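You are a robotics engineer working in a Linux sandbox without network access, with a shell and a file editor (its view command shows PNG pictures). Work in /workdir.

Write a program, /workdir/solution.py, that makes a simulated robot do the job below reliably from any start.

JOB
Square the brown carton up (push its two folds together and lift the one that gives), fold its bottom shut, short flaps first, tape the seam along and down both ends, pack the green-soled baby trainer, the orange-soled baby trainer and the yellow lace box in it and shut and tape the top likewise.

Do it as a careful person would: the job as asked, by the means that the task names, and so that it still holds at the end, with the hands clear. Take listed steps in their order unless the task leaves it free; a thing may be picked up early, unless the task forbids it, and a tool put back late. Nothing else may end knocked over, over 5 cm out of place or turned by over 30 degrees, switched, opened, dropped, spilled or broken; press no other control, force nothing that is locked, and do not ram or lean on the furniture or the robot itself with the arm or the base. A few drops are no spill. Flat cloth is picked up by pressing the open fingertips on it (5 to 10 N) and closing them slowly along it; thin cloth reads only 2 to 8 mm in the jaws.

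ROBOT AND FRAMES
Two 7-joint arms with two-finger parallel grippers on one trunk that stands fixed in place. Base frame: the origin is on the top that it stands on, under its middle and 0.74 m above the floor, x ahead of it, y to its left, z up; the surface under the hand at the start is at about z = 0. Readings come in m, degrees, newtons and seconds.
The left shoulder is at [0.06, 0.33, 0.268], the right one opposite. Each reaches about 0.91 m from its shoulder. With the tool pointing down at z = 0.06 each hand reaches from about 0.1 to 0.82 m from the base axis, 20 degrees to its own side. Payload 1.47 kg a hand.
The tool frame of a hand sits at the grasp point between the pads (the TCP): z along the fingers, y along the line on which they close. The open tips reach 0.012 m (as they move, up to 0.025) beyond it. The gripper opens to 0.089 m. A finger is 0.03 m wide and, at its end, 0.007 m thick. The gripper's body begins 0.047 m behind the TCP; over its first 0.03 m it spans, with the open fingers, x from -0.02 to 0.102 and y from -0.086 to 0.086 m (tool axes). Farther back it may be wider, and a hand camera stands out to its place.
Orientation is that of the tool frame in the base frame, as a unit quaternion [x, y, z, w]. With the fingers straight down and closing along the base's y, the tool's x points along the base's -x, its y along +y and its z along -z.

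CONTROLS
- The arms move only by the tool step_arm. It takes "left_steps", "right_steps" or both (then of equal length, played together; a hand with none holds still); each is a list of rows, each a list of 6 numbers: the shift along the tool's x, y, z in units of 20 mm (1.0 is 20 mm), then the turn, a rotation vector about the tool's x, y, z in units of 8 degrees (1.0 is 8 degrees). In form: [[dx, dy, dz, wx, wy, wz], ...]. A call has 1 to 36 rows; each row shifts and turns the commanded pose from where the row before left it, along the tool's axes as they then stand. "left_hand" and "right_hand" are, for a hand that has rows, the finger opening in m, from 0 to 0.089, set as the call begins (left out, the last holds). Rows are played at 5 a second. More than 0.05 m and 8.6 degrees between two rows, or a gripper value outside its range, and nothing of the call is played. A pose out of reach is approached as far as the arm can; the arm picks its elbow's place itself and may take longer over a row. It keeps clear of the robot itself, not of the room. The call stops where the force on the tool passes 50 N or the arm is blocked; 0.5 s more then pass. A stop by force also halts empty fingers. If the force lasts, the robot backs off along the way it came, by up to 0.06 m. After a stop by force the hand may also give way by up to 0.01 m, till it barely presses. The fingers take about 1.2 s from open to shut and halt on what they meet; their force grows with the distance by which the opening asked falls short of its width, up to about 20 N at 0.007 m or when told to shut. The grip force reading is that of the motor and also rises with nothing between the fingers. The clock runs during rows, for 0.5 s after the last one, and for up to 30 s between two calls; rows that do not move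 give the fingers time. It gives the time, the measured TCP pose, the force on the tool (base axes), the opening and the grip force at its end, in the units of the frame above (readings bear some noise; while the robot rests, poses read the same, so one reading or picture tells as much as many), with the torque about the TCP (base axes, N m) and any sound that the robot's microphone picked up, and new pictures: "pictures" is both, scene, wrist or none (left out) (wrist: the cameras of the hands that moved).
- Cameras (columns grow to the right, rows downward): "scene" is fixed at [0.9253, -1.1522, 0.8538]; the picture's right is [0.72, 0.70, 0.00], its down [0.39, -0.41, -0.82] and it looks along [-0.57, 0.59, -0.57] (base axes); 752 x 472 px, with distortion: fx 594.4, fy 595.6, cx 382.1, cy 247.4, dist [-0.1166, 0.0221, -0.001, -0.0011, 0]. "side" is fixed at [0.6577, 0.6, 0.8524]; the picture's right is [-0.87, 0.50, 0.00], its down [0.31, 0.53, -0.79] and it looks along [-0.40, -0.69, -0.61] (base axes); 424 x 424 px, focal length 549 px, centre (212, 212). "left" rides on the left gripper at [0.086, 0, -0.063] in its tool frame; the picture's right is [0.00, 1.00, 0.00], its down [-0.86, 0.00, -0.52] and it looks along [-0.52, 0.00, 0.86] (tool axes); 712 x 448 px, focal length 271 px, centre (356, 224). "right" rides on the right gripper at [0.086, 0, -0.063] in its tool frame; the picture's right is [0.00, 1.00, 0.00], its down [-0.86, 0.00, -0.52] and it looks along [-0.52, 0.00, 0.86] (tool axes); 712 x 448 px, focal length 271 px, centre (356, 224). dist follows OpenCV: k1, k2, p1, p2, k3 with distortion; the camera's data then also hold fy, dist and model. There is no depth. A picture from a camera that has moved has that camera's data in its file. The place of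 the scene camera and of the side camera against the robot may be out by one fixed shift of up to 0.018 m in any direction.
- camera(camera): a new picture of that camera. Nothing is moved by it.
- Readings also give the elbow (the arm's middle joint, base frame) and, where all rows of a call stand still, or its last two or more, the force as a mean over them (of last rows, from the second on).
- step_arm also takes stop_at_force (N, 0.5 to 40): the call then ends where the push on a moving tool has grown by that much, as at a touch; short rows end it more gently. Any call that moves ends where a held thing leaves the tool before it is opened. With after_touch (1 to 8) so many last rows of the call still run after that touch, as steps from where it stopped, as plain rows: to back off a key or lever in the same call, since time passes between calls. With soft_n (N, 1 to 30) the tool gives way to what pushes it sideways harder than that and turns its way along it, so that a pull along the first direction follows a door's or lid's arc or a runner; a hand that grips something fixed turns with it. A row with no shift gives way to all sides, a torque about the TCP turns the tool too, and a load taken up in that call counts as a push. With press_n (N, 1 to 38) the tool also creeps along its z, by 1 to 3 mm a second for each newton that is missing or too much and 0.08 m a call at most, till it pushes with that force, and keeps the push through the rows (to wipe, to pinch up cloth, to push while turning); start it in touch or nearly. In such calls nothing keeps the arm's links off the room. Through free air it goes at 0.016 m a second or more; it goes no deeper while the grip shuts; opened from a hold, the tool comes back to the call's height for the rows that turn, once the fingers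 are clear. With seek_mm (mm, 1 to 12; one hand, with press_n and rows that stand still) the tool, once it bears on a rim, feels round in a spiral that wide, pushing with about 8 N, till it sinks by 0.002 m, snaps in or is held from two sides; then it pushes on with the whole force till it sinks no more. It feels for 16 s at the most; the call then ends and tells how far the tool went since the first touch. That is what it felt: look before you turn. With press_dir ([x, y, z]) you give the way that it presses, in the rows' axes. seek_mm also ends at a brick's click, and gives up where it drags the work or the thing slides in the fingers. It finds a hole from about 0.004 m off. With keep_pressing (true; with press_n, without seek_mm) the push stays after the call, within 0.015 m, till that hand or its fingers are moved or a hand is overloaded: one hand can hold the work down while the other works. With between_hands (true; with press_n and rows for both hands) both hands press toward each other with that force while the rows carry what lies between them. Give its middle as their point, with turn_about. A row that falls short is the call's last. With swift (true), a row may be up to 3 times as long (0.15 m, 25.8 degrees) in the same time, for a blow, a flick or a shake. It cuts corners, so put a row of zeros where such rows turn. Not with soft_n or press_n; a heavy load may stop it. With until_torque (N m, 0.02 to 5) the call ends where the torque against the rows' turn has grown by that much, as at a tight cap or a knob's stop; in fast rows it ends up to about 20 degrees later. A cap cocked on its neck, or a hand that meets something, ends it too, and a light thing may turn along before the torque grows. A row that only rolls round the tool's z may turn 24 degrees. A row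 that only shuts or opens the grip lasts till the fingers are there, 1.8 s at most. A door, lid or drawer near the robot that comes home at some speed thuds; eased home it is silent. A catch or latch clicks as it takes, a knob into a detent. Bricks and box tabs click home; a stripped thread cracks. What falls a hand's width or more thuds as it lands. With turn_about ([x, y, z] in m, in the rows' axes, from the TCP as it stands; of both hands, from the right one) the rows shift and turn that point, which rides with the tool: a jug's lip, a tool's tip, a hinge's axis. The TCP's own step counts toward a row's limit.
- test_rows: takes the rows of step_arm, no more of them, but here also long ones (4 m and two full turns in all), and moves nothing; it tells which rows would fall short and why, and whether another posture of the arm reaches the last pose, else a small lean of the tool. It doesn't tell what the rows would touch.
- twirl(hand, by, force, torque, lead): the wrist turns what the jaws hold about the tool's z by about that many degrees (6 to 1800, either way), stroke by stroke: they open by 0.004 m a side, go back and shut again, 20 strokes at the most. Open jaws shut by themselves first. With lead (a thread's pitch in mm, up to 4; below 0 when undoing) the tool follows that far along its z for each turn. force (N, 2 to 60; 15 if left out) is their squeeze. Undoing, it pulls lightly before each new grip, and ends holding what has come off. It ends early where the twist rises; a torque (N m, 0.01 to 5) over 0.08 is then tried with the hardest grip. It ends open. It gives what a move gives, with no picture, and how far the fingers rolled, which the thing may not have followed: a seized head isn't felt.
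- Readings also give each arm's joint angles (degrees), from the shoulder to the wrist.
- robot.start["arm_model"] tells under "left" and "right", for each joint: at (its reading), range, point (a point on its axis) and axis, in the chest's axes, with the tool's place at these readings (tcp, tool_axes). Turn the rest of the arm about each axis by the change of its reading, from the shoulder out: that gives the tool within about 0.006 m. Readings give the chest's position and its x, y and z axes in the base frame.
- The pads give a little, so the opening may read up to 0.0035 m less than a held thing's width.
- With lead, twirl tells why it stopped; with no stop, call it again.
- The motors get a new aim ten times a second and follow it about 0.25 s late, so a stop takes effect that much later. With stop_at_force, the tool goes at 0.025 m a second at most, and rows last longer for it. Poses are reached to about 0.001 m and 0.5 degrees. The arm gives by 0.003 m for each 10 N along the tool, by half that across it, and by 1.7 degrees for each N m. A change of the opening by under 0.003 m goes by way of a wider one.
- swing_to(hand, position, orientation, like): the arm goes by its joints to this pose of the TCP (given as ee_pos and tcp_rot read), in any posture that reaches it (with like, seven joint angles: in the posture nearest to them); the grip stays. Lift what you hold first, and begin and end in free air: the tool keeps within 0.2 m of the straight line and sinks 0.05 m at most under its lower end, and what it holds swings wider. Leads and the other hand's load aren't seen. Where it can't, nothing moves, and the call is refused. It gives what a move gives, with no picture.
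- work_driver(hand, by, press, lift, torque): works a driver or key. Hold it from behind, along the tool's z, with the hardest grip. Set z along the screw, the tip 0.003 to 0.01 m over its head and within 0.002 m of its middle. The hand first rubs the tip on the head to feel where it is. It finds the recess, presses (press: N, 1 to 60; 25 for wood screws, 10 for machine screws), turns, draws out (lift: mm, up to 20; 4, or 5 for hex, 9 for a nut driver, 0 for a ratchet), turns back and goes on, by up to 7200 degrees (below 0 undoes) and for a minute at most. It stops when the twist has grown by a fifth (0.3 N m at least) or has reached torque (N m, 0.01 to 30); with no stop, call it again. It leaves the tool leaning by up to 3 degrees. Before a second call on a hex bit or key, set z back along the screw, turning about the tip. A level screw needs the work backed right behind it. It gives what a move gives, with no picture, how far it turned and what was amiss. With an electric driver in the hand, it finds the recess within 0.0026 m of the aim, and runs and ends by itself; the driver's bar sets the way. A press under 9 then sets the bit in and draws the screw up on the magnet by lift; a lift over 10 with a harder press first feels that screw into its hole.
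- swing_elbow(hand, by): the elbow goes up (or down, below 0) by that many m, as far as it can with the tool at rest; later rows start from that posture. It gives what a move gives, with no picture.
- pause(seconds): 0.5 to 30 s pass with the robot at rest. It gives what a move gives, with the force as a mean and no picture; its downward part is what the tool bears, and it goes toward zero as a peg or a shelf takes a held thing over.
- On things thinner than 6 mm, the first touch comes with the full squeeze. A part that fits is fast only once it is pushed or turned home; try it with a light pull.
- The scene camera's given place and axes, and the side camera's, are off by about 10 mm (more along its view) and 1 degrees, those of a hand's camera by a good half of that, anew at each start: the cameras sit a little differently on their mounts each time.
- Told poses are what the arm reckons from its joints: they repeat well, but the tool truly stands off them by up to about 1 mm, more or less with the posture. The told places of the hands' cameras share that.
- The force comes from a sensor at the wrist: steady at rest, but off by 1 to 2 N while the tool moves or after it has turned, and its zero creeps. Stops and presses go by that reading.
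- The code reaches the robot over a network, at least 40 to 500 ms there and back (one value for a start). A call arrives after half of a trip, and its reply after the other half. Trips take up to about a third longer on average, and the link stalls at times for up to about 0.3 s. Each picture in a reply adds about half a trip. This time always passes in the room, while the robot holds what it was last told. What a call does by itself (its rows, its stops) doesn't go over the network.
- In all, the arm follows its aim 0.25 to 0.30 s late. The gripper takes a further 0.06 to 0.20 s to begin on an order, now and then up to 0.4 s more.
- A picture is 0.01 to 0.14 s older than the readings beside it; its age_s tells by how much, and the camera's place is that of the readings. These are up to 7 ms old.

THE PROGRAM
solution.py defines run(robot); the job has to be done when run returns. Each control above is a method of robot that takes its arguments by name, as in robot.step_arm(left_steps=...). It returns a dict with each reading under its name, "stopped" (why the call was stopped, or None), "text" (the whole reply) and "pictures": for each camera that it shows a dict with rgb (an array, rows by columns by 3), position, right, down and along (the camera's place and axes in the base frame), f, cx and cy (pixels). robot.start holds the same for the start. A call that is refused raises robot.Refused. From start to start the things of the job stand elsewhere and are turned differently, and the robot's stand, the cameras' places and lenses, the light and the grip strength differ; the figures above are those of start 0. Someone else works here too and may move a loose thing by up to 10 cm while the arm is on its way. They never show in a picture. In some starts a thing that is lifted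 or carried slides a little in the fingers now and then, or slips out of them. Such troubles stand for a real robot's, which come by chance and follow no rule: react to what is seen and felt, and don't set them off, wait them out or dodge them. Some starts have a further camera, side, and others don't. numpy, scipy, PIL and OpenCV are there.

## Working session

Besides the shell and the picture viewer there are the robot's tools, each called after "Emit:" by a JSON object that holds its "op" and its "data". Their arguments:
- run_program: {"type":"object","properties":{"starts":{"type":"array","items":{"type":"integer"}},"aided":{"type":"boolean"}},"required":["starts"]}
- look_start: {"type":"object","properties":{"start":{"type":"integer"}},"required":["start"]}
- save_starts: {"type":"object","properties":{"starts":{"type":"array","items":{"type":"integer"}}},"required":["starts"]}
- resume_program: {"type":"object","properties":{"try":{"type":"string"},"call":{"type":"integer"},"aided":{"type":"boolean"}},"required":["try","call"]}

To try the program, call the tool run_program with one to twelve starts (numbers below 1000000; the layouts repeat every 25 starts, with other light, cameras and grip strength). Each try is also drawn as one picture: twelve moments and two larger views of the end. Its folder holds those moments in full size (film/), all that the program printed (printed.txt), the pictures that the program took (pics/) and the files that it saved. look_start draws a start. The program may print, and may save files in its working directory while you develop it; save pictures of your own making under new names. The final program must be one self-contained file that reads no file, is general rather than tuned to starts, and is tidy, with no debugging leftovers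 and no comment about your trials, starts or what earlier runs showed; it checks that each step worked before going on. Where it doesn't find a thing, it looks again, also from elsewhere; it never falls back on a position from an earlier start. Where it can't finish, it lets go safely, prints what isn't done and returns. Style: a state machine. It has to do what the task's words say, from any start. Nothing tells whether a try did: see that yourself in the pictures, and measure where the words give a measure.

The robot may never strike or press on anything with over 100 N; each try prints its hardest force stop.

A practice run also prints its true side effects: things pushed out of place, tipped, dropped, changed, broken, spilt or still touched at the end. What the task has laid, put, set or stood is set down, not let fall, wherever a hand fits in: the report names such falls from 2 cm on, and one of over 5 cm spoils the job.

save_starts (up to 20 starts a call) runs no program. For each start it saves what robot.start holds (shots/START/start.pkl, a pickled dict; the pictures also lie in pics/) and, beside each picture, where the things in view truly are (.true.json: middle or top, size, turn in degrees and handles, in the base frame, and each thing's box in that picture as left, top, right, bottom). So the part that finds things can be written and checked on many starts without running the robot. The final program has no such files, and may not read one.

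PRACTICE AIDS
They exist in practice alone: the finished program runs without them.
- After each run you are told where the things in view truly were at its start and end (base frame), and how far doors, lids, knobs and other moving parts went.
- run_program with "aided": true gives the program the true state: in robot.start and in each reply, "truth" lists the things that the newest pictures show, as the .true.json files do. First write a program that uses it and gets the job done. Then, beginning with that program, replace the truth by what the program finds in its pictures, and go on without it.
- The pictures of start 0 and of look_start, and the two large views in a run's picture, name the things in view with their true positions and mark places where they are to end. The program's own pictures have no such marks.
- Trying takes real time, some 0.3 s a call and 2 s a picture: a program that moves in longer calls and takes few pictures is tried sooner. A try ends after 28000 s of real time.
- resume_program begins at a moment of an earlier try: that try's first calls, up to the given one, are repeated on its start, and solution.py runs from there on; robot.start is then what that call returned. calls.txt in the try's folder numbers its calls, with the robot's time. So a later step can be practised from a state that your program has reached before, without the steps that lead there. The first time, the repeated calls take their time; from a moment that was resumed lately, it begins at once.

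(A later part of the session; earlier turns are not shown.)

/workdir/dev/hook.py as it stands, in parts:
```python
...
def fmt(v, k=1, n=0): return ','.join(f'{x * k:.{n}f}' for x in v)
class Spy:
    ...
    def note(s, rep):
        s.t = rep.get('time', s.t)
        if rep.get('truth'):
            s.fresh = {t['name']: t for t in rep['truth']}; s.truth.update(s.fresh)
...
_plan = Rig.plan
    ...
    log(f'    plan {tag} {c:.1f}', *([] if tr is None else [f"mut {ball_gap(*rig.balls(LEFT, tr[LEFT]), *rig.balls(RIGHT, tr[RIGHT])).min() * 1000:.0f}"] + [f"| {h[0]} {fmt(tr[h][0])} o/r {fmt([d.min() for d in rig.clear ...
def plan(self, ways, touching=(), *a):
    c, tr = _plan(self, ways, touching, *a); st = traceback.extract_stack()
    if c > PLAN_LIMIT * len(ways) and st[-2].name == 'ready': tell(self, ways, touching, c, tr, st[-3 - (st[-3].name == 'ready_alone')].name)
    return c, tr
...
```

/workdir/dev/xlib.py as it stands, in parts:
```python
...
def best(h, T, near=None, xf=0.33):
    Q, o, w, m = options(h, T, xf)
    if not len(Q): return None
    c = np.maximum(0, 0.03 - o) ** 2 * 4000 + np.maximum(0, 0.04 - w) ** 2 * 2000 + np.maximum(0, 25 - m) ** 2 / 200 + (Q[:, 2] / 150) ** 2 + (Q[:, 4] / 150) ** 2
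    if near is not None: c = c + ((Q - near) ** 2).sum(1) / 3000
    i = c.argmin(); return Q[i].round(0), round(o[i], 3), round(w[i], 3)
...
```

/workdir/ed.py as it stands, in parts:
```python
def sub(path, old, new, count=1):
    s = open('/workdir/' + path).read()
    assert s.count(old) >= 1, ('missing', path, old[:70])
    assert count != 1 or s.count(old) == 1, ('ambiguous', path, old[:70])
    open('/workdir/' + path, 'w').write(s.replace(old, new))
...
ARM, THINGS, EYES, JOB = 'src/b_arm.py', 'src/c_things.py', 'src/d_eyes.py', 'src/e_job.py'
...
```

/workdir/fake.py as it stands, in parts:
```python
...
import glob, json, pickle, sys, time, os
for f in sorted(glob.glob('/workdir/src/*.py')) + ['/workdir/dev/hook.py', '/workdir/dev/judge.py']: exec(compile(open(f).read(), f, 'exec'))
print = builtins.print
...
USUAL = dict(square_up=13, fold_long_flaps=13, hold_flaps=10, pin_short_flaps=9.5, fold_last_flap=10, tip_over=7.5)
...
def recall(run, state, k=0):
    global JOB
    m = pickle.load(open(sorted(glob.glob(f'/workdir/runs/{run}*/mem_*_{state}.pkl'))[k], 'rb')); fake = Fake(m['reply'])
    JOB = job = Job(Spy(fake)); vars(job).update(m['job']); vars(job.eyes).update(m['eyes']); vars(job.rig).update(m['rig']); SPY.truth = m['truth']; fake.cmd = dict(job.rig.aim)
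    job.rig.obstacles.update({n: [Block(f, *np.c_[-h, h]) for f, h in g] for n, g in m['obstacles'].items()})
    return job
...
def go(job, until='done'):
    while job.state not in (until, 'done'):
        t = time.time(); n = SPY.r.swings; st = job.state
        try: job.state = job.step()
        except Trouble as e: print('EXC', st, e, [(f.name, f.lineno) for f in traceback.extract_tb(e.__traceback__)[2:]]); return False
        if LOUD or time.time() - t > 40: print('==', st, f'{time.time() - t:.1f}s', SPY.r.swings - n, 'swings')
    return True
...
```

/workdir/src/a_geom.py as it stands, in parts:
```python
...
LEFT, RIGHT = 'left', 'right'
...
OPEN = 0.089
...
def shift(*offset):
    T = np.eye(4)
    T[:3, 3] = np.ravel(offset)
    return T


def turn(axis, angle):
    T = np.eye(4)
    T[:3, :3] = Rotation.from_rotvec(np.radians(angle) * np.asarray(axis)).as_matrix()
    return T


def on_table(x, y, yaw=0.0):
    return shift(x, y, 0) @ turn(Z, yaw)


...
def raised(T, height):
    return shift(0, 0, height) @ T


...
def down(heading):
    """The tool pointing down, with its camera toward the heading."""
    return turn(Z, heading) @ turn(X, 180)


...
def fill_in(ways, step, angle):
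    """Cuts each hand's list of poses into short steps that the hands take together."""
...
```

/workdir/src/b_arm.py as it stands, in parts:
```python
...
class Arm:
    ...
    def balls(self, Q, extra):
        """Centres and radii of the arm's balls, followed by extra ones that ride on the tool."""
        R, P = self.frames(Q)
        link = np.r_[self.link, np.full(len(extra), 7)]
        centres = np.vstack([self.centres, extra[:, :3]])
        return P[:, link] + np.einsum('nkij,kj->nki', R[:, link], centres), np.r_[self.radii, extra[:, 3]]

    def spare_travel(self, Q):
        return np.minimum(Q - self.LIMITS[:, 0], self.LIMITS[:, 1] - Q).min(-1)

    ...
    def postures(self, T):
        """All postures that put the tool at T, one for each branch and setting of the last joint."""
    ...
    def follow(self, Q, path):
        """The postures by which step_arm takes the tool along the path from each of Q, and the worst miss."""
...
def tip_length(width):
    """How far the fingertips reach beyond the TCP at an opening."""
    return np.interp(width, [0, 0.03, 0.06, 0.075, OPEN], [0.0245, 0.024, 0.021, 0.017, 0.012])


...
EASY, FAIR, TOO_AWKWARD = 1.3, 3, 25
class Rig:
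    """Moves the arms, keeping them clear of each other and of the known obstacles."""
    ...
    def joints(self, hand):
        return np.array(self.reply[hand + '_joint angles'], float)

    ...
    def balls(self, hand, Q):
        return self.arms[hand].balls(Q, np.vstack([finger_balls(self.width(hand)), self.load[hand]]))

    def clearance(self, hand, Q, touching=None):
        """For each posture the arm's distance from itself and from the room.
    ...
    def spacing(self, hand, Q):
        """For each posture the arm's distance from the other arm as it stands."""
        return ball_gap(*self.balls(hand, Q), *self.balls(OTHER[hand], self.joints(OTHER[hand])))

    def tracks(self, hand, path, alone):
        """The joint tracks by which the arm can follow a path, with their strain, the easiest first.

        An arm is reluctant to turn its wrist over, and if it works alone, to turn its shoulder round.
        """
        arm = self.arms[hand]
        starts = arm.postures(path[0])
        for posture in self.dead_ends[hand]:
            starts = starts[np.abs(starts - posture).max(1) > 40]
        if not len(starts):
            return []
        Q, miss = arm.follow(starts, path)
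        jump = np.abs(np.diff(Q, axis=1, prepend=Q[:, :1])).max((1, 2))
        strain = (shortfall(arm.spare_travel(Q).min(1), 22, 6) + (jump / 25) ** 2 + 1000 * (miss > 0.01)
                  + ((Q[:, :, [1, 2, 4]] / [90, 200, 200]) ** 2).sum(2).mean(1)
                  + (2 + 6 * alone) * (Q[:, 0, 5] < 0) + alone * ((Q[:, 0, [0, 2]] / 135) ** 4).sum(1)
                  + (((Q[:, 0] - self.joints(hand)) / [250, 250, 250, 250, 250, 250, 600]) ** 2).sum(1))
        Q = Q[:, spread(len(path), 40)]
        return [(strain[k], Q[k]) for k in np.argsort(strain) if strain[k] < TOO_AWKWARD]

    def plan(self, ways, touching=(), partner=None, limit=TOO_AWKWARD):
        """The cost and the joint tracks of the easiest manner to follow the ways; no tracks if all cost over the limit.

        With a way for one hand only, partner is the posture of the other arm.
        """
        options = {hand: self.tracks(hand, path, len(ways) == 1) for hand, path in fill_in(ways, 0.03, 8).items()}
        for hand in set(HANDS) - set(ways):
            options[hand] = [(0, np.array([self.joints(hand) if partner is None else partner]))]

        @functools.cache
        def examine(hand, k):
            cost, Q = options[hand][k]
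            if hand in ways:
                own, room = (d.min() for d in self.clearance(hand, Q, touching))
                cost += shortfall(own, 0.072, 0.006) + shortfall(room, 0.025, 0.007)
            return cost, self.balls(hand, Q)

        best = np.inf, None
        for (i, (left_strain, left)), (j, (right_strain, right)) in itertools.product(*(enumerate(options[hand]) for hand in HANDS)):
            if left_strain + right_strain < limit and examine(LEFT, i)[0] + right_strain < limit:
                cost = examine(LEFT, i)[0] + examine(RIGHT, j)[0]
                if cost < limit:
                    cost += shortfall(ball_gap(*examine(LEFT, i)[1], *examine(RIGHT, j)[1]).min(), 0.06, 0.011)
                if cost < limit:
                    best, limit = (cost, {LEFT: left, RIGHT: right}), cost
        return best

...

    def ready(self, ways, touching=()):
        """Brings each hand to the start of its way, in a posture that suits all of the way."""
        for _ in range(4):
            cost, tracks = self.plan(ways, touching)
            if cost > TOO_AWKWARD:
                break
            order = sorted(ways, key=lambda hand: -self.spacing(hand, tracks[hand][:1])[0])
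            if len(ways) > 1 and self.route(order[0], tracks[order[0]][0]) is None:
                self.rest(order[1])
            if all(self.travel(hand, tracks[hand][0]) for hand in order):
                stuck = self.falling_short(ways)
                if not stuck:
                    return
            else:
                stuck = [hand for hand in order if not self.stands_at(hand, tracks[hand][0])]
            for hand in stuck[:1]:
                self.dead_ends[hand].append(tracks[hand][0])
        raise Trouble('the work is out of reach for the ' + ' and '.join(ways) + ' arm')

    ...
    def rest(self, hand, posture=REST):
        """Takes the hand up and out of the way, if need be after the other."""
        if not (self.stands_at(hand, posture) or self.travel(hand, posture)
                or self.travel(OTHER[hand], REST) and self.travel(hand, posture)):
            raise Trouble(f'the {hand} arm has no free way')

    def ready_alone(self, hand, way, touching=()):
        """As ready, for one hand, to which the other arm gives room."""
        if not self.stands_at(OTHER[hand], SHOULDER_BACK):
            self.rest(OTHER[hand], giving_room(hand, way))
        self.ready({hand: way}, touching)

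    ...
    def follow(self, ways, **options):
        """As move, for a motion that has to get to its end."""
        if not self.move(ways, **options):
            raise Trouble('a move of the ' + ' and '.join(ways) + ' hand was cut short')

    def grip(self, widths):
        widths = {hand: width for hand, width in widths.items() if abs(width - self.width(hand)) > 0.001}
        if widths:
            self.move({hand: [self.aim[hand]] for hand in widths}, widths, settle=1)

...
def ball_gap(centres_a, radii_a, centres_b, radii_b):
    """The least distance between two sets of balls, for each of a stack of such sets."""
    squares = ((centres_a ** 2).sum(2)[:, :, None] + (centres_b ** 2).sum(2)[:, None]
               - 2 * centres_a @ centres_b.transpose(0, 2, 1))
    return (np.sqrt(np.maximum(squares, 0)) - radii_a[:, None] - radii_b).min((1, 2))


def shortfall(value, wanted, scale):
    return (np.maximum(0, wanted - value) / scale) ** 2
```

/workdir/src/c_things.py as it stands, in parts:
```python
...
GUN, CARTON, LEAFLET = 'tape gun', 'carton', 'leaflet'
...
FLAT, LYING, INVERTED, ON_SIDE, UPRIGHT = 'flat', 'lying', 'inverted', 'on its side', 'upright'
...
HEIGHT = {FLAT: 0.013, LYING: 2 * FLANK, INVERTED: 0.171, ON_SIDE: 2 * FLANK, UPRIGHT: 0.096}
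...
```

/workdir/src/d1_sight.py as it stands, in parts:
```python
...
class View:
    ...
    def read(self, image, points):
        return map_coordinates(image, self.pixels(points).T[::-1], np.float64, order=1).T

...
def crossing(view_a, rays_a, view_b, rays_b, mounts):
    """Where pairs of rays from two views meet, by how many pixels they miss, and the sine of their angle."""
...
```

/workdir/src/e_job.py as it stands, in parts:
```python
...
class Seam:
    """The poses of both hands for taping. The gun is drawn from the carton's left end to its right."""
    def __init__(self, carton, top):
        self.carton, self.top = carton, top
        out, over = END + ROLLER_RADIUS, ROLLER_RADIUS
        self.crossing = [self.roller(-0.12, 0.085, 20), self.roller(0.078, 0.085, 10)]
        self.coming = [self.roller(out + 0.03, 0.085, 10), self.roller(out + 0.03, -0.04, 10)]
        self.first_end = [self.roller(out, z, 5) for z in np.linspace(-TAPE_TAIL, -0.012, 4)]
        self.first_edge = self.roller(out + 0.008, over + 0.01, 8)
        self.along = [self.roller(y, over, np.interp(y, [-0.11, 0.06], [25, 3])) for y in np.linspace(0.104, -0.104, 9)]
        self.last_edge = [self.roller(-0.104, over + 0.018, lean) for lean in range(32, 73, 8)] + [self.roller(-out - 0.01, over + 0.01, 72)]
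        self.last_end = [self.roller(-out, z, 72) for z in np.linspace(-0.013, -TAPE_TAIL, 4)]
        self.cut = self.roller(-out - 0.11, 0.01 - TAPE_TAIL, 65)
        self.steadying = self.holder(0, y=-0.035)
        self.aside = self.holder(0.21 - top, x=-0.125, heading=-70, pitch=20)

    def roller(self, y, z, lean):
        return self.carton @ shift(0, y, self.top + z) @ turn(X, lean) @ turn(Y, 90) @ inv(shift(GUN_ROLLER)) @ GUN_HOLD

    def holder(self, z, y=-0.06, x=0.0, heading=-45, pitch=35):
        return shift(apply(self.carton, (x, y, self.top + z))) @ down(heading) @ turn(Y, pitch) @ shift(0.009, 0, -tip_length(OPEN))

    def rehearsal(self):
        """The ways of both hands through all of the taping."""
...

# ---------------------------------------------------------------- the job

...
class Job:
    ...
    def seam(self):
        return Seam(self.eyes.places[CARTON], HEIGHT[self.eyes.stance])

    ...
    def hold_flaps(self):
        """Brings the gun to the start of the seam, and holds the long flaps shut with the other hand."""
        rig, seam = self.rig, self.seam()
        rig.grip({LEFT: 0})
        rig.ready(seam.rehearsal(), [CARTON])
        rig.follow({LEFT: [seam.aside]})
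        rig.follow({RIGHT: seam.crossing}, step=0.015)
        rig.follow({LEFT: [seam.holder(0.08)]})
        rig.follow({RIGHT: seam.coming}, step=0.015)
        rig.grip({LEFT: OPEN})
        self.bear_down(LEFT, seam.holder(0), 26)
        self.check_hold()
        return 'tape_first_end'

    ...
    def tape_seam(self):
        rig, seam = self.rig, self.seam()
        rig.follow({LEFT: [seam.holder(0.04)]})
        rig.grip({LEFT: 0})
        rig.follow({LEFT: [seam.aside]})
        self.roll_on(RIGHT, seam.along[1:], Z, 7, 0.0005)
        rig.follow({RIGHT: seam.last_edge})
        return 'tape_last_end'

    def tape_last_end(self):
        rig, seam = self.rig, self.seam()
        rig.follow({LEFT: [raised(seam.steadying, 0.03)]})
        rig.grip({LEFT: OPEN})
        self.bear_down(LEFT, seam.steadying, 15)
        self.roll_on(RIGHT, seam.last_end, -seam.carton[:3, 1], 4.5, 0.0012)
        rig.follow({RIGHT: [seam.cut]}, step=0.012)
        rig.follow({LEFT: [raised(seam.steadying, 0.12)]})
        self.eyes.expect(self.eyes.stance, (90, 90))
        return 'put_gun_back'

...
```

```bash
cd /workdir && cp -r src tmp/src_059 && cat ed.py && python3 - <<'EOF'
from ed import *
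sub(JOB,'''        self.crossing = [self.roller(-0.12, 0.085, 20), self.roller(0.078, 0.085, 10)]
''','''        self.crossing = [self.roller(-0.12, 0.085, 20), self.roller(0.09, 0.085, 8)]
''')
sub(JOB,'''        self.steadying = self.holder(0, y=-0.035)
        self.aside = self.holder(0.21 - top, x=-0.125, heading=-70, pitch=20)
''','''        self.holding, self.steadying = self.holder(-0.06, -38, 35), self.holder(0.01, -45, 10)
''')
s=open(JOB).read()
a=s.index('    def holder(self, z'); b=s.index('# ---------------------------------------------------------------- the job')
s=s[:a]+'''    def holder(self, y, heading, pitch):
        """The open hand with one fingertip on each long flap."""
        return self.carton @ shift(0, y, self.top) @ down(heading) @ turn(Y, pitch) @ shift(0.009, 0, -tip_length(OPEN))

    def gun_way(self):
        return [*self.crossing, *self.coming, *self.first_end, self.first_edge, *self.along, *self.last_edge, *self.last_end, self.cut]

    def beginning(self):
        """The ways of both hands for as long as the flaps have to be held."""
        waiting, working = [self.crossing[-1], *self.coming], [self.coming[-1], *self.first_end, self.first_edge, self.along[1]]
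        return {LEFT: [raised(self.holding, 0.08)] * len(waiting) + [self.holding] * len(working), RIGHT: waiting + working}


'''+s[b:]
open(JOB,'w').write(s)
sub(JOB,'''        rig.ready(seam.rehearsal(), [CARTON])
        rig.follow({LEFT: [seam.aside]})
        rig.follow({RIGHT: seam.crossing}, step=0.015)
        rig.follow({LEFT: [seam.holder(0.08)]})
''','''        rig.ready_alone(RIGHT, seam.gun_way(), [CARTON])
        rig.follow({RIGHT: seam.crossing}, step=0.015)
        rig.ready(seam.beginning(), [CARTON], staying=RIGHT)
''')
sub(JOB,'seam.holder(0), 26','seam.holding, 26')
sub(JOB,'''        rig.follow({LEFT: [seam.holder(0.04)]})
        rig.grip({LEFT: 0})
        rig.follow({LEFT: [seam.aside]})
''','''        rig.follow({LEFT: [raised(seam.holding, 0.04)]})
        rig.grip({LEFT: 0})
        rig.follow({LEFT: [shift(-0.03, 0, 0.08) @ seam.holding]})
        rig.rest(LEFT)
''')
sub(JOB,'''        rig.follow({LEFT: [raised(seam.steadying, 0.03)]})
        rig.grip({LEFT: OPEN})
''','''        rig.grip({LEFT: OPEN})
        rig.ready({LEFT: [raised(seam.steadying, 0.1), seam.steadying]}, [CARTON])
''')
sub(ARM,'def tracks(self, hand, path, alone):','def tracks(self, hand, path, alone, staying):')
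sub(ARM,'starts = arm.postures(path[0])','starts = self.joints(hand)[None] if staying else arm.postures(path[0])')
sub(ARM,'partner=None, limit=TOO_AWKWARD):','partner=None, limit=TOO_AWKWARD, staying=None):')
sub(ARM,'self.tracks(hand, path, len(ways) == 1)','self.tracks(hand, path, len(ways) == 1, hand == staying)')
sub(ARM,'def ready(self, ways, touching=()):','def ready(self, ways, touching=(), staying=None):')
sub(ARM,'cost, tracks = self.plan(ways, touching)','cost, tracks = self.plan(ways, touching, staying=staying)')
sub('dev/hook.py','def plan(self, ways, touching=(), *a):\n    c, tr = _plan(self, ways, touching, *a)','def plan(self, ways, touching=(), *a, **k):\n    c, tr = _plan(self, ways, touching, *a, **k)')
EOF
cat > tmp/hf3.py <<'EOF'
exec(open('fake.py').read())
P=int(os.environ['P']); USUAL['hold_flaps']=0; PLAN_LIMIT=0.9
r2=Rig.route
def route(s,h,g,a=0):
    t=time.time(); r=r2(s,h,g,a)
    if h==LEFT and r and len(r)>1:
        Q=np.vstack([np.linspace(a,b,20) for a,b in zip([s.joints(h)]+r,r)]); print('    R',f'{time.time()-t:.0f}s',*[fmt(q) for q in r],'min',fmt([d.min() for d in (*s.clearance(h,Q),s.spacing(h,Q))],1e3))
    return r
Rig.route=route
for C in ((.272,-.035,0),(.29,-.03,5),(.255,-.04,-5)):
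    job=recall('059_start8','hold_flaps',P); job.eyes.note(CARTON,on_table(*C)); print(C); go(job,'put_gun_back')
EOF
./par tmp/hf3.py | cut -c1-200
```

```text
def sub(path, old, new, count=1):
    s = open('/workdir/' + path).read()
    assert s.count(old) >= 1, ('missing', path, old[:70])
    assert count != 1 or s.count(old) == 1, ('ambiguous', path, old[:70])
    open('/workdir/' + path, 'w').write(s.replace(old, new))
def method(path, text, after=None):
    """replace (or insert after a named def) the defs in text, by name and indentation"""
    import re
    s = open('/workdir/' + path).read(); text = text.strip('\n'); ind = len(text) - len(text.lstrip(' '))
    def span(name):
        m = list(re.finditer(r'^%sdef %s\(' % (' ' * ind, name), s, re.M))
        if not m: return None
        assert len(m) == 1, name
        e = re.search(r'\n+(?= {0,%d}\S)|\n*\Z' % ind, s[m[0].end():]); return m[0].start(), m[0].end() + e.start()
    for part in re.split(r'\n+(?=%sdef )' % (' ' * ind), text):
        name = re.match(r' *def (\w+)', part)[1]; sp = span(name)
        if sp: s = s[:sp[0]] + part + s[sp[1]:]
        else: e = span(after)[1]; s = s[:e] + ('\n\n' if ind else '\n\n\n') + part + s[e:]
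        after = name
    open('/workdir/' + path, 'w').write(s)
def drop(path, name, ind=4):
    import re
    s = open('/workdir/' + path).read(); m = re.search(r'^%sdef %s\(' % (' ' * ind, name), s, re.M)
    e = re.search(r'\n+(?= {0,%d}\S)|\n*\Z' % ind, s[m.end():]); open('/workdir/' + path, 'w').write(s[:m.start()].rstrip('\n') + s[m.end() + e.start():])
ARM, THINGS, EYES, JOB = 'src/b_arm.py', 'src/c_things.py', 'src/d_eyes.py', 'src/e_job.py'
SIGHT='src/d1_sight.py'; EYES='src/d2_eyes.py'
(0.272, -0.035, 0)
    R 0s 59,-4,-61,70,2,113,-19 131,8,-120,34,15,137,2 135,-12,-115,43,12,124,0 min 67,28,443
    plan hold_flaps 3.2 mut 48 | l 23,-25,43,142,0,25,30 o/r 80,20 lim 32 | r 18,16,36,56,23,121,62 o/r 96,135 lim 44
    route l none 8s 135,-12,-115,43,12,124,0 > 23,-25,43,142,0,25,30 92,111,28,11,128,53 0
    plan hold_flaps 4.8 mut 51 | l 78,4,0,110,147,-43,-120 o/r 134,34 lim 28 | r 18,16,36,56,23,121,62 o/r 96,135 lim 44
    plan hold_flaps 5.5 mut 49 | l 38,5,43,110,141,-45,-115 o/r 132,42 lim 34 | r 18,16,36,56,23,121,62 o/r 96,135 lim 44
    plan hold_flaps 6.6 mut 49 | l -142,-5,-137,110,141,-45,-115 o/r 132,42 lim 33 | r 18,16,36,56,23,121,62 o/r 96,135 lim 44
EXC hold_flaps the work is out of reach for the left and right arm [('hold_flaps', 656), ('ready', 383)]
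(0.29, -0.03, 5)
    R 0s 59,-4,-61,70,2,113,-19 131,8,-120,34,15,137,2 135,-12,-115,43,12,124,0 min 67,28,443
    plan hold_flaps inf
EXC hold_flaps the work is out of reach for the right arm [('hold_flaps', 654), ('ready_alone', 408), ('ready', 383)]
(0.255, -0.04, -5)
    R 0s 59,-4,-61,70,2,113,-19 131,8,-120,34,15,137,2 135,-12,-115,43,12,124,0 min 67,28,443
    plan hold_flaps 3.5 mut 47 | l 33,-24,36,144,-3,25,30 o/r 83,19 lim 31 | r 15,9,34,65,27,117,63 o/r 101,142 lim 56
    route l none 9s 135,-12,-115,43,12,124,0 > 33,-24,36,144,-3,25,30 92,114,28,11,145,53 0
    plan hold_flaps 5.0 mut 51 | l 37,3,45,112,145,-43,-120 o/r 135,28 lim 30 | r 15,9,34,65,27,117,63 o/r 101,142 lim 56
    plan hold_flaps 5.1 mut 51 | l 103,3,-24,111,150,-41,-125 o/r 137,20 lim 25 | r 15,9,34,65,27,117,63 o/r 101,142 lim 56
    plan hold_flaps 5.7 mut 41 | l -140,23,-151,144,-10,25,35 o/r 114,28 lim 20 | r 15,9,34,65,27,117,63 o/r 101,142 lim 56
EXC hold_flaps the work is out of reach for the left and right arm [('hold_flaps', 656), ('ready', 383)]
(0.272, -0.035, 0)
    R 0s 59,-4,-61,70,2,113,-19 131,8,-120,34,15,137,2 135,-12,-115,43,12,124,0 min 67,28,443
    plan hold_flaps 4.7 mut 51 | l 46,9,38,121,126,-37,-95 o/r 138,26 lim 49 | r 13,6,35,80,25,109,51 o/r 116,161 lim 69
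    route l none 6s 135,-12,-115,43,12,124,0 > 46,9,38,121,126,-37,-95 92,142,28,11,132,53 0
    plan hold_flaps 5.9 mut 51 | l -134,-9,-142,121,126,-37,-95 o/r 138,26 lim 26 | r 13,6,35,80,25,109,51 o/r 116,161 lim 69
    plan hold_flaps 7.7 mut 44 | l 7,-21,61,149,-2,12,35 o/r 61,23 lim 30 | r 13,6,35,80,25,109,51 o/r 116,161 lim 69
    plan hold_flaps 9.8 mut 51 | l 87,8,-7,119,137,-33,-105 o/r 142,9 lim 38 | r 13,6,35,80,25,109,51 o/r 116,161 lim 69
EXC hold_flaps the work is out of reach for the left and right arm [('hold_flaps', 656), ('ready', 383)]
(0.29, -0.03, 5)
    R 0s 59,-4,-61,70,2,113,-19 131,8,-120,34,15,137,2 135,-12,-115,43,12,124,0 min 67,28,443
    plan hold_flaps 2.5 mut 65 | r -11,-15,15,101,24,124,0 o/r 91,14 lim 54
    plan hold_flaps 4.6 mut 51 | l 74,10,5,118,134,-36,-100 o/r 144,31 lim 41 | r 10,13,42,74,20,111,51 o/r 113,157 lim 67
    route l none 5s 135,-12,-115,43,12,124,0 > 74,10,5,118,134,-36,-100 92,144,28,11,115,53 0
    plan hold_flaps 4.7 mut 46 | l -1,-22,67,147,2,13,35 o/r 66,23 lim 31 | r 10,13,42,74,20,111,51 o/r 113,157 lim 67
    plan hold_flaps 7.8 mut 51 | l -125,-10,-154,119,128,-38,-95 o/r 141,45 lim 14 | r 10,13,42,74,20,111,51 o/r 113,157 lim 67
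    plan hold_flaps 9.6 mut 34 | l 37,13,46,120,121,-41,-90 o/r 137,48 lim 51 | r 10,13,42,74,20,111,51 o/r 113,157 lim 67
EXC hold_flaps the work is out of reach for the left and right arm [('hold_flaps', 656), ('ready', 383)]
(0.255, -0.04, -5)
    R 0s 59,-4,-61,70,2,113,-19 131,8,-120,34,15,137,2 135,-12,-115,43,12,124,0 min 67,28,443
    plan hold_flaps 10.7 mut 51 | l 53,7,32,123,129,-34,-100 o/r 135,8 lim 46 | r -3,1,48,86,28,106,53 o/r 119,159 lim 72
    route l none 6s 135,-12,-115,43,12,124,0 > 53,7,32,123,129,-34,-100 92,145,28,11,149,53 0
    plan hold_flaps 11.3 mut 42 | l 16,-19,54,150,-6,10,35 o/r 56,24 lim 29 | r -3,1,48,86,28,106,53 o/r 119,159 lim 72
    plan hold_flaps 12.0 mut 51 | l -127,-7,-148,123,129,-34,-100 o/r 135,8 lim 20 | r -3,1,48,86,28,106,53 o/r 119,159 lim 72
    plan hold_flaps 24.9 mut 51 | l 131,11,-54,119,156,-28,-125 o/r 149,-5 lim 15 | r -3,1,48,86,28,106,53 o/r 119,159 lim 72
EXC hold_flaps the work is out of reach for the left and right arm [('hold_flaps', 656), ('ready', 383)]
```

```bash
cd /workdir && cp tmp/src_059/*.py src/ && cat > tmp/hf.py <<'EOF'
exec(open('fake.py').read())
P=int(os.environ['P'])
job=recall('059_start8','hold_flaps',1); rig=job.rig; rig.grip({LEFT:0}); arm=rig.arms[LEFT]
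cases=[(on_table(*C),HEIGHT[st]) for st in (UPRIGHT,INVERTED) for C in ((.282,-.028,3.5),(.262,-.042,-3.5))]
def r0(c):
    w=fill_in(Seam(*c).rehearsal(),.03,8)[RIGHT]; o=[]
    for st,Q in rig.tracks(RIGHT,w,False):
        a,b=(d.min() for d in rig.clearance(RIGHT,Q,[CARTON])); o.append((st+shortfall(a,.072,.006)+shortfall(b,.025,.007),tuple(Q[0])))
    o=sorted(k for k in o if abs(k[1][0])<60); return np.array(o[0][1])
R0=[r0(c) for c in cases]
def ev(p,verbose=False):
    ax,ay,az,ah,ap,hy,hh,hp,sp,cy,sy,cl=p; tot=[]
    for (C,top),r0 in zip(cases,R0):
        s=Seam(C,top); s.aside=s.holder(0,0,0,ah,ap); s.aside[:3,3]=ax,ay,az; s.crossing[1]=s.roller(cy,.085,cl)
        above,holding,off,s.steadying=s.holder(.075,hy,0,hh,hp),s.holder(0,hy,0,hh,hp),s.holder(.04,hy,0,hh,hp),s.holder(0,sy,0,hh,sp)
        stages = [(raised(s.aside, 0.09), s.crossing[:1]), (s.aside, s.crossing), (above, s.crossing[1:] + s.coming),
                  (holding, [s.coming[1],s.first_end[0],s.first_end[-1], s.first_edge, s.along[1]]), (off, s.along[1:2]),
                  (s.aside, [s.along[1], s.along[-1], s.last_edge[-1]]), (s.steadying, [s.last_edge[-1], s.last_end[-1]])]
        w=fill_in({LEFT: [left for left, rights in stages for _ in rights], RIGHT: [T for _, rights in stages for T in rights]},.04,12); QR=rig.arms[RIGHT].follow(r0,w[RIGHT])[0][0]; bR=rig.balls(RIGHT,QR)
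        st=arm.postures(w[LEFT][0]); st=st[(np.abs(st[:,0]-20)<90)&(st[:,5]<0)&(st[:,1]>0)]
        if not len(st): return 99
        Q,miss=arm.follow(st,w[LEFT]); best=(99,)
        for q,m in zip(Q,miss):
            c=shortfall(arm.spare_travel(q).min(),22,6)+(np.abs(np.diff(q,axis=0)).max()/25)**2+1000*(m>.01)
            if c>min(best[0],10): continue
            bL=rig.balls(LEFT,q); g=ball_gap(*bL,*bR); mu=g.min(); n=len(arm.link); k=np.count_nonzero(arm.link<=5); g2=ball_gap(bL[0][:,:k],bL[1][:k],bR[0][:,:n],bR[1][:n]); m2=g2.min()
            c+=shortfall(mu,.06,.011)+shortfall(m2,.075,.011)
            if c>best[0]: continue
            o,r=(d.min() for d in rig.clearance(LEFT,q,[CARTON])); c+=shortfall(o,.072,.006)+shortfall(r,.03,.007)
            if c<best[0]: best=(c,mu*1e3,g.argmin(),m2*1e3,g2.argmin(),o*1e3,r*1e3,q[:,1].min(),len(q),*q[0])
        tot.append(best[0])
        if verbose: print('   ',fmt(best[:9]),' ',fmt(best[9:]))
    return np.mean(tot)
p=np.array([.138,-.106,.228,-71,13,-.052,-38,33,33,.093,-.035,10]) if P==0 else np.array([.145,-.1,.228,-65,13,-.058,-38,35,30,.085,-.035,5])
lo=np.array([.11,-.15,.2,-120,-20,-.062,-60,15,15,.06,-.045,3]); hi=np.array([.165,0,.27,-20,45,-.03,-38,50,50,.156,0,15]); sg=(hi-lo)*.1; p=np.clip(p,lo,hi)
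b=ev(p,True); t=time.time(); rng=np.random.default_rng(P); n=0
while time.time()-t<480:
    q=np.clip(p+rng.normal(0,1,12)*sg*(rng.random(12)<.35),lo,hi); c=ev(q); n+=1
    if c<b: p,b=q,c
print(n,b,p); ev(p,True)
EOF
./par tmp/hf.py
```

```text
    9,41,27,57,26,90,44,8,54   40,17,54,86,160,-72,-155
    13,37,3,50,26,87,20,11,53   33,21,66,87,154,-73,-150
    99   
    11,37,43,53,36,90,38,6,53   40,17,54,86,160,-72,-155
554 17.0446891576214 [  0.136  -0.111   0.233 -72.918  20.964  -0.052 -43.517  35.029  23.287   0.099  -0.041  14.694]
    11,34,14,56,26,105,31,5,54   24,13,70,94,159,-63,-155
    11,41,14,58,26,105,17,7,53   24,13,70,94,159,-63,-155
    42,16,20,21,17,88,20,11,54   16,31,96,97,135,-72,-135
    4,41,14,65,33,102,31,3,53   19,16,79,94,153,-64,-150
    7,45,27,57,26,90,39,8,55   40,16,53,87,161,-72,-150
    23,23,3,52,7,90,14,10,54   40,16,53,87,161,-72,-150
    99   
    18,23,39,52,34,90,30,6,51   40,16,53,87,161,-72,-150
599 13.144368586469799 [  0.136  -0.066   0.204 -74.385  17.507  -0.058 -48.072  35.938  28.968   0.103  -0.018   5.962]
    14,32,29,49,26,105,28,6,55   -3,18,100,106,153,-62,-150
    12,42,5,51,26,108,20,7,53   -5,13,98,105,159,-61,-155
    23,32,30,34,21,102,21,5,54   -1,22,102,107,148,-64,-145
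    5,42,38,63,20,105,26,3,53   -3,18,100,106,153,-62,-150
```

```bash
cd /workdir; python3 - <<'EOF'
s=open('tmp/hf.py').read()
s=s.replace("st[(np.abs(st[:,0]-20)<90)&(st[:,5]<0)&(st[:,1]>0)]","st[(st[:,5]>0)&(st[:,1]<0)&(np.abs(st[:,2])<100)]")
s=s.replace("p=np.array([.138,-.106,.228,-71,13,-.052,-38,33,33,.093,-.035,10]) if P==0 else np.array([.145,-.1,.228,-65,13,-.058,-38,35,30,.085,-.035,5])","p=np.array([.13,-.05,.23,-100,25,-.06,-38,30,20,.11,-.035,5]) if P==0 else np.array([.135,-.08,.22,-85,15,-.06,-40,30,25,.11,-.035,5])")
s=s.replace("o,r=(d.min() for d in rig.clearance(LEFT,q,[CARTON]));","cl_=rig.clearance(LEFT,q,[CARTON]); o,r=(d.min() for d in cl_);").replace("q[:,1].min(),len(q)","cl_[0].argmin(),cl_[1].argmin()").replace("<480","<400").replace("-60,15,15,","-60,15,0,")
open('tmp/hf.py','w').write(s)
EOF
./par tmp/hf.py
```

```text
    8,45,31,102,25,69,15,28,13   50,-38,19,141,30,57,-45
    12,38,7,102,25,71,11,24,14   59,-37,12,141,24,55,-40
    60,-25,25,90,25,103,32,24,14   69,-36,5,142,18,53,-35
    5,37,7,93,25,104,27,37,15   77,-36,-2,142,11,52,-30
256 4.861749782385864 [   0.115   -0.037    0.226 -112.952   24.518   -0.062  -38.      31.226   13.614    0.091   -0.025    7.605]
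    5,43,33,99,26,67,23,25,15   58,-38,12,141,28,60,-55
    7,43,7,100,26,71,17,25,15   68,-37,4,142,22,58,-50
    3,41,30,101,26,92,30,25,23   68,-37,4,142,22,58,-50
    4,42,9,102,26,102,23,25,17   78,-37,-3,142,16,56,-45
    48,-6,27,37,18,117,42,50,0   138,-38,-46,129,-32,66,20
    28,7,27,51,18,118,42,49,0   138,-38,-46,129,-32,66,20
    28,9,18,55,23,119,18,49,33   109,-27,-25,131,-13,59,5
    15,20,27,63,23,121,26,48,33   120,-30,-34,131,-19,60,10
259 5.28490660078698 [   0.126   -0.022    0.201 -107.001   17.53    -0.062  -38.      30.356   16.5      0.1     -0.016    7.074]
    6,43,32,100,25,69,20,24,15   50,-38,19,142,26,63,-50
    8,40,8,97,25,72,17,24,14   60,-37,11,143,20,60,-45
    3,43,34,102,25,92,28,24,20   60,-37,11,143,20,60,-45
    4,38,29,90,25,103,31,3,14   79,-36,-4,143,8,58,-35
```

```bash
cd /workdir && cat src/d1_sight.py
```

```text
# ---------------------------------------------------------------- pictures

# Ranges of hue, saturation and brightness, once the bare table is made a grey of brightness 1.
COLOURS = {'card': ((14, 46), (0.23, 1), (0.12, 9)), 'yellow': ((41, 64), (0.36, 1), (0.35, 9)),
           'red': ((-18, 14), (0.36, 1), (0.25, 9)), 'orange': ((10, 38), (0.48, 1), (0.25, 9)),
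           'green': ((70, 150), (0.22, 1), (0.25, 9)), 'black': ((-180, 180), (0, 0.4), (0, 0.5)),
           'pale': ((-180, 180), (0, 0.25), (0.6, 9)), 'grey': ((-180, 180), (0, 0.2), (0.48, 1.32))}
PLAIN_GREY = np.full(3, 160.0)
SPHERE = np.array([p / norm(p) for p in corners([(-1, 0, 1)] * 3) if p.any()])


class View:
    """One picture from a hand's camera, sorted into colours."""

    def __init__(self, hand, picture, balls, mount, grey):
        self.hand, self.rgb, self.focal = hand, picture['rgb'], picture['f']
        self.centre = np.array([picture['cx'], picture['cy']]) - 0.5
        self.told = shift(picture['position'])
        self.told[:3, :3] = np.column_stack([picture[axis] for axis in ('right', 'down', 'along')])
        self.adjust(mount, grey)
        hidden = np.zeros(self.rgb.shape[:2], np.uint8)
        for points in balls[:, None, :3] + (balls[:, 3, None, None] + 0.006) * SPHERE:
            if apply(self.back, points)[:, 2].min() > 0.01:
                cv2.fillConvexPoly(hidden, cv2.convexHull(self.pixels(points).astype(np.int32)), 1)
        self.clear = hidden == 0

    def adjust(self, mount, grey):
        """Takes on how the camera truly sits on its mount, and the colour in which it shows the table."""
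        self.pose = self.told @ mount
        self.back = inv(self.pose)
        self.hsv = cv2.cvtColor(cv2.GaussianBlur((self.rgb / grey).astype(np.float32), (0, 0), 0.7), cv2.COLOR_RGB2HSV)
        self.hsv[..., 0] = wrap(self.hsv[..., 0])

    def pixels(self, points):
        seen = apply(self.back, points)
        return self.centre + self.focal * seen[..., :2] / np.maximum(seen[..., 2:], 1e-3)

    def rays(self, pixels):
        rays = np.c_[(pixels - self.centre) / self.focal, np.ones(len(pixels))]
        return rays / norm(rays, axis=1, keepdims=True)

    def read(self, image, points):
        return map_coordinates(image, self.pixels(points).T[::-1], np.float64, order=1).T

    def sees(self, points):
        return self.read(self.clear, points) > 0.99

    def mask(self, colour):
        if colour.startswith('not '):
            return ~self.mask(colour[4:])
        return cv2.inRange(self.hsv, *np.array(COLOURS[colour], float).T) > 0

    def edge_distance(self, colour):
        """For each pixel how far it lies outside the patches of a colour; below 0 inside.

        What a patch encloses belongs to it, unless it is pale as the table is.
        """
        patches = cv2.morphologyEx((self.mask(colour) & self.clear).astype(np.uint8), cv2.MORPH_CLOSE, np.ones((3, 3)))
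        outlines = cv2.findContours(patches, cv2.RETR_LIST if colour == 'pale' else cv2.RETR_EXTERNAL, cv2.CHAIN_APPROX_SIMPLE)[0]
        filled = cv2.drawContours(0 * patches, [c for c in outlines if cv2.contourArea(c) > 40], -1, 1, -1)
        outside, inside = (cv2.distanceTransform(m, cv2.DIST_L2, cv2.DIST_MASK_PRECISE) for m in (1 - filled, filled | ~self.clear))
        return cv2.GaussianBlur(np.clip(outside - inside + filled - 0.5, -50, 50), (0, 0), 1)

    def outline(self, parts):
        """Points along the visible outline of some convex parts, as weights on the parts' corners."""
        points = np.vstack(parts)
        pixels, unit = self.pixels(points).astype(np.float32), np.eye(len(points))
        indices = np.split(np.arange(len(points)), np.cumsum([len(part) for part in parts])[:-1])
        rings = [k[cv2.convexHull(pixels[k], returnPoints=False).ravel()] for k in indices]
        weights = []
        for ring in rings:
            for i, j in zip(ring, np.roll(ring, 1)):
                count = int(np.clip(norm(pixels[i] - pixels[j]) / 5, 1, 40))
                for share in (np.arange(count) + 0.5) / count:
                    weight = share * unit[i] + (1 - share) * unit[j]
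                    if all(cv2.pointPolygonTest(pixels[other], weight @ pixels, True) < 0.5 for other in rings if other is not ring):
                        weights.append(weight)
        weights = np.reshape(weights, (-1, len(points)))
        return weights[self.sees(weights @ points)]


def share_of(views, colour, points):
    """For each point the share of the views seeing it that show the colour there; NaN if none sees it."""
    seen = np.array([view.sees(points) for view in views])
    shown = np.array([view.read(view.mask(colour), points) for view in views])
    return (shown * seen).sum(0) / np.where(seen.any(0), seen.sum(0), np.nan)


def search(views, marks, area, yaws):
    """The pose on the table at which the marks, pairs of a colour and points, match the views best."""
    cell = 0.005
    margin = int(max(norm(points[:, :2], axis=1).max() for _, points in marks) / cell) + 2
    xs, ys = (np.arange(low - margin * cell, high + margin * cell, cell) for low, high in area)
    size = len(xs) - 2 * margin, len(ys) - 2 * margin
    scores = np.ones((len(yaws), *size))
    for colour, points in marks:
        shares = share_of(views, colour, np.stack(np.meshgrid(xs, ys, points[0, 2], indexing='ij'), -1)[:, :, 0])
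        shares = cv2.GaussianBlur(np.nan_to_num(shares, nan=0.8 if colour.startswith('not') else 0.2), (0, 0), 0.7)
        for k, yaw in enumerate(yaws):
            offsets = np.round(apply(turn(Z, yaw), points)[:, :2] / cell).astype(int) + margin
            scores[k] *= np.mean([shares[i:i + size[0], j:j + size[1]] for i, j in offsets], 0)
    k, i, j = np.unravel_index(scores.argmax(), scores.shape)
    return on_table(xs[i + margin], ys[j + margin], yaws[k]), scores.max() ** (1 / len(marks))


def fit_outline(views, looks, start):
    """Moves and shapes a thing till the outlines of its parts run round the patches of their colours.

    Returns the share of the outlines that does, the thing's pose and the further values of its shape.
    """
    spreads = np.array([0.02, 0.02, 10, *looks.spreads])
    edges = {(view, colour): view.edge_distance(colour) for view in views for colour in looks.parts()}

    def parts_at(values):
        T = start @ on_table(*(values * spreads)[:3])
        return {colour: [apply(T, part) for part in parts] for colour, parts in looks.parts(*(values * spreads)[3:]).items()}

    def misses(values, outlines):
        parts = parts_at(values)
        return np.concatenate([view.read(edge, outlines[view, colour] @ np.vstack(parts[colour])) for (view, colour), edge in edges.items()])

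    values = np.zeros(len(spreads))
    for tolerance in (6, 3, 1.5, 1):
        outlines = {(view, colour): view.outline(parts_at(values)[colour]) for view, colour in edges}
        values = least_squares(lambda values: np.r_[misses(values, outlines), values], values, loss='cauchy',
                               f_scale=tolerance, xtol=1e-3, max_nfev=25).x
    left, values = misses(values, outlines), values * spreads
    return np.count_nonzero(np.abs(left) < 3) / max(len(left), 20), start @ on_table(*values[:3]), values[3:]


def crossing(view_a, rays_a, view_b, rays_b, mounts):
    """Where pairs of rays from two views meet, by how many pixels they miss, and the sine of their angle."""
    A, B = view_a.told @ mounts[view_a.hand], view_b.told @ mounts[view_b.hand]
    a, b, base = rays_a @ A[:3, :3].T, rays_b @ B[:3, :3].T, B[:3, 3] - A[:3, 3]
    normal = np.cross(a, b)
    sine = norm(normal, axis=1) + 1e-9
    depth = (np.cross(base, b) * normal).sum(1) / sine ** 2
    return A[:3, 3] + depth[:, None] * a, view_a.focal * (normal @ base) / sine / np.clip(depth, 0.01, 0.6), sine


def match_features(views):
    """For each two views the rays to the features that both show."""
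    found = []
    for view in views:
        keys, descriptors = cv2.SIFT_create(contrastThreshold=0.015).detectAndCompute(view.rgb, view.clear.astype(np.uint8))
        if len(keys) > 2:
            found.append((view, view.rays(np.array([key.pt for key in keys]) - 0.25), descriptors))
    pairs = []
    for (view_a, rays_a, seen_a), (view_b, rays_b, seen_b) in itertools.combinations(found, 2):
        matches = [m for m, n in cv2.BFMatcher().knnMatch(seen_a, seen_b, 2) if m.distance < 0.8 * n.distance]
        a, b = rays_a[[m.queryIdx for m in matches]], rays_b[[m.trainIdx for m in matches]]
        _, miss, sine = crossing(view_a, a, view_b, b, dict.fromkeys(HANDS, BASE))
        good = (np.abs(miss) < 14) & (sine > 0.12)
        pairs.append((view_a, a[good], view_b, b[good]))
    return pairs


def calibrate(pairs):
    """How each camera must be off its told place for the rays to the same features to meet."""
    def mounts(values):
        return {hand: shift(v[:3] * 0.005) @ turn(v[3:], 0.5) for hand, v in zip(HANDS, values.reshape(2, 6))}

    values = np.zeros(12)
    for tolerance in (3, 1, 0.5):
        values = least_squares(lambda v: np.concatenate([crossing(*pair, mounts(v))[1] for pair in pairs] + [0.3 * v]),
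                               values, loss='cauchy', f_scale=tolerance, xtol=1e-3).x
    return mounts(values)


def table_grey(views):
    pixels = np.vstack([cv2.blur(view.rgb, (5, 5))[view.clear][::7] for view in views]) + 1.0
    grey = PLAIN_GREY
    for tint in (1.4, 1.12, 1.08):
        ratios = pixels / grey
        grey = np.median(pixels[(ratios.max(1) < tint * ratios.min(1)) & (ratios.min(1) > 0.55)], axis=0)
    return grey


def find_leaflet(pairs, mounts):
    """The leaflet's pose, from the features that lie in a plane leaning as its face does; None if too few do."""
    points = np.vstack([p[(np.abs(miss) < 1) & (sine > 0.2)] for p, miss, sine in (crossing(*pair, mounts) for pair in pairs)])
    points = points[Block(BASE, (-0.5, 0.65), (-0.9, 0.45), (0.02, 0.28)).distance(points) < 0]
    face, heading = points[:0], 0
    for yaw in range(0, 360, 2):
        depths = points @ (turn(Z, yaw) @ turn(Y, LEAFLET_LEAN))[:3, 0]
        for near in np.abs(depths - depths[::5, None]) < 0.005:
            if near.sum() > len(face):
                face, heading = points[near], yaw
    if len(face) < 25:
        return None
    x, y, z = apply(turn(Z, -heading), face).T
    slope, offset = np.polyfit(y, x - z * sin(LEAFLET_LEAN) / cos(LEAFLET_LEAN), 1)
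    middles = np.arange(y.min(), y.max(), 0.002)
    covered = (np.abs(y - middles[:, None]) < LEAFLET_WIDTH / 2).sum(1)
    middle = middles[covered >= covered.max() - 1].mean()
    return turn(Z, heading) @ on_table(offset + slope * middle, middle, -np.degrees(slope))


def locate(views, looks, area, yaws, guesses=()):
    """Where a thing is: (how well it fits, pose, further values of its shape)."""
    found, score = search(views, looks.marks, area, yaws)
    fits = [fit_outline(views, looks, start) for start in ([found, *guesses] if score > 0.45 else guesses)]
    return max(fits, key=lambda fit: fit[0], default=(0, None, None))


def facing_sheet(views, sheet):
    """The flat carton's outline is the same either way round, but the slots between its upper flaps are not."""
    def slot_brightness(T):
        lines = [apply(T, corners(((-0.11, -0.09, -0.07, 0.07, 0.09, 0.11), [LENGTH / 2 - WIDTH + off], [0.01])))
                 for off in np.arange(-0.008, 0.009, 0.001)]
        return min(np.concatenate([view.read(view.hsv[..., 2], line)[view.sees(line)] for view in views] + [[1]]).mean() for line in lines)

    return min(sheet, sheet @ on_table(0, -WIDTH, 180), key=slot_brightness)
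```

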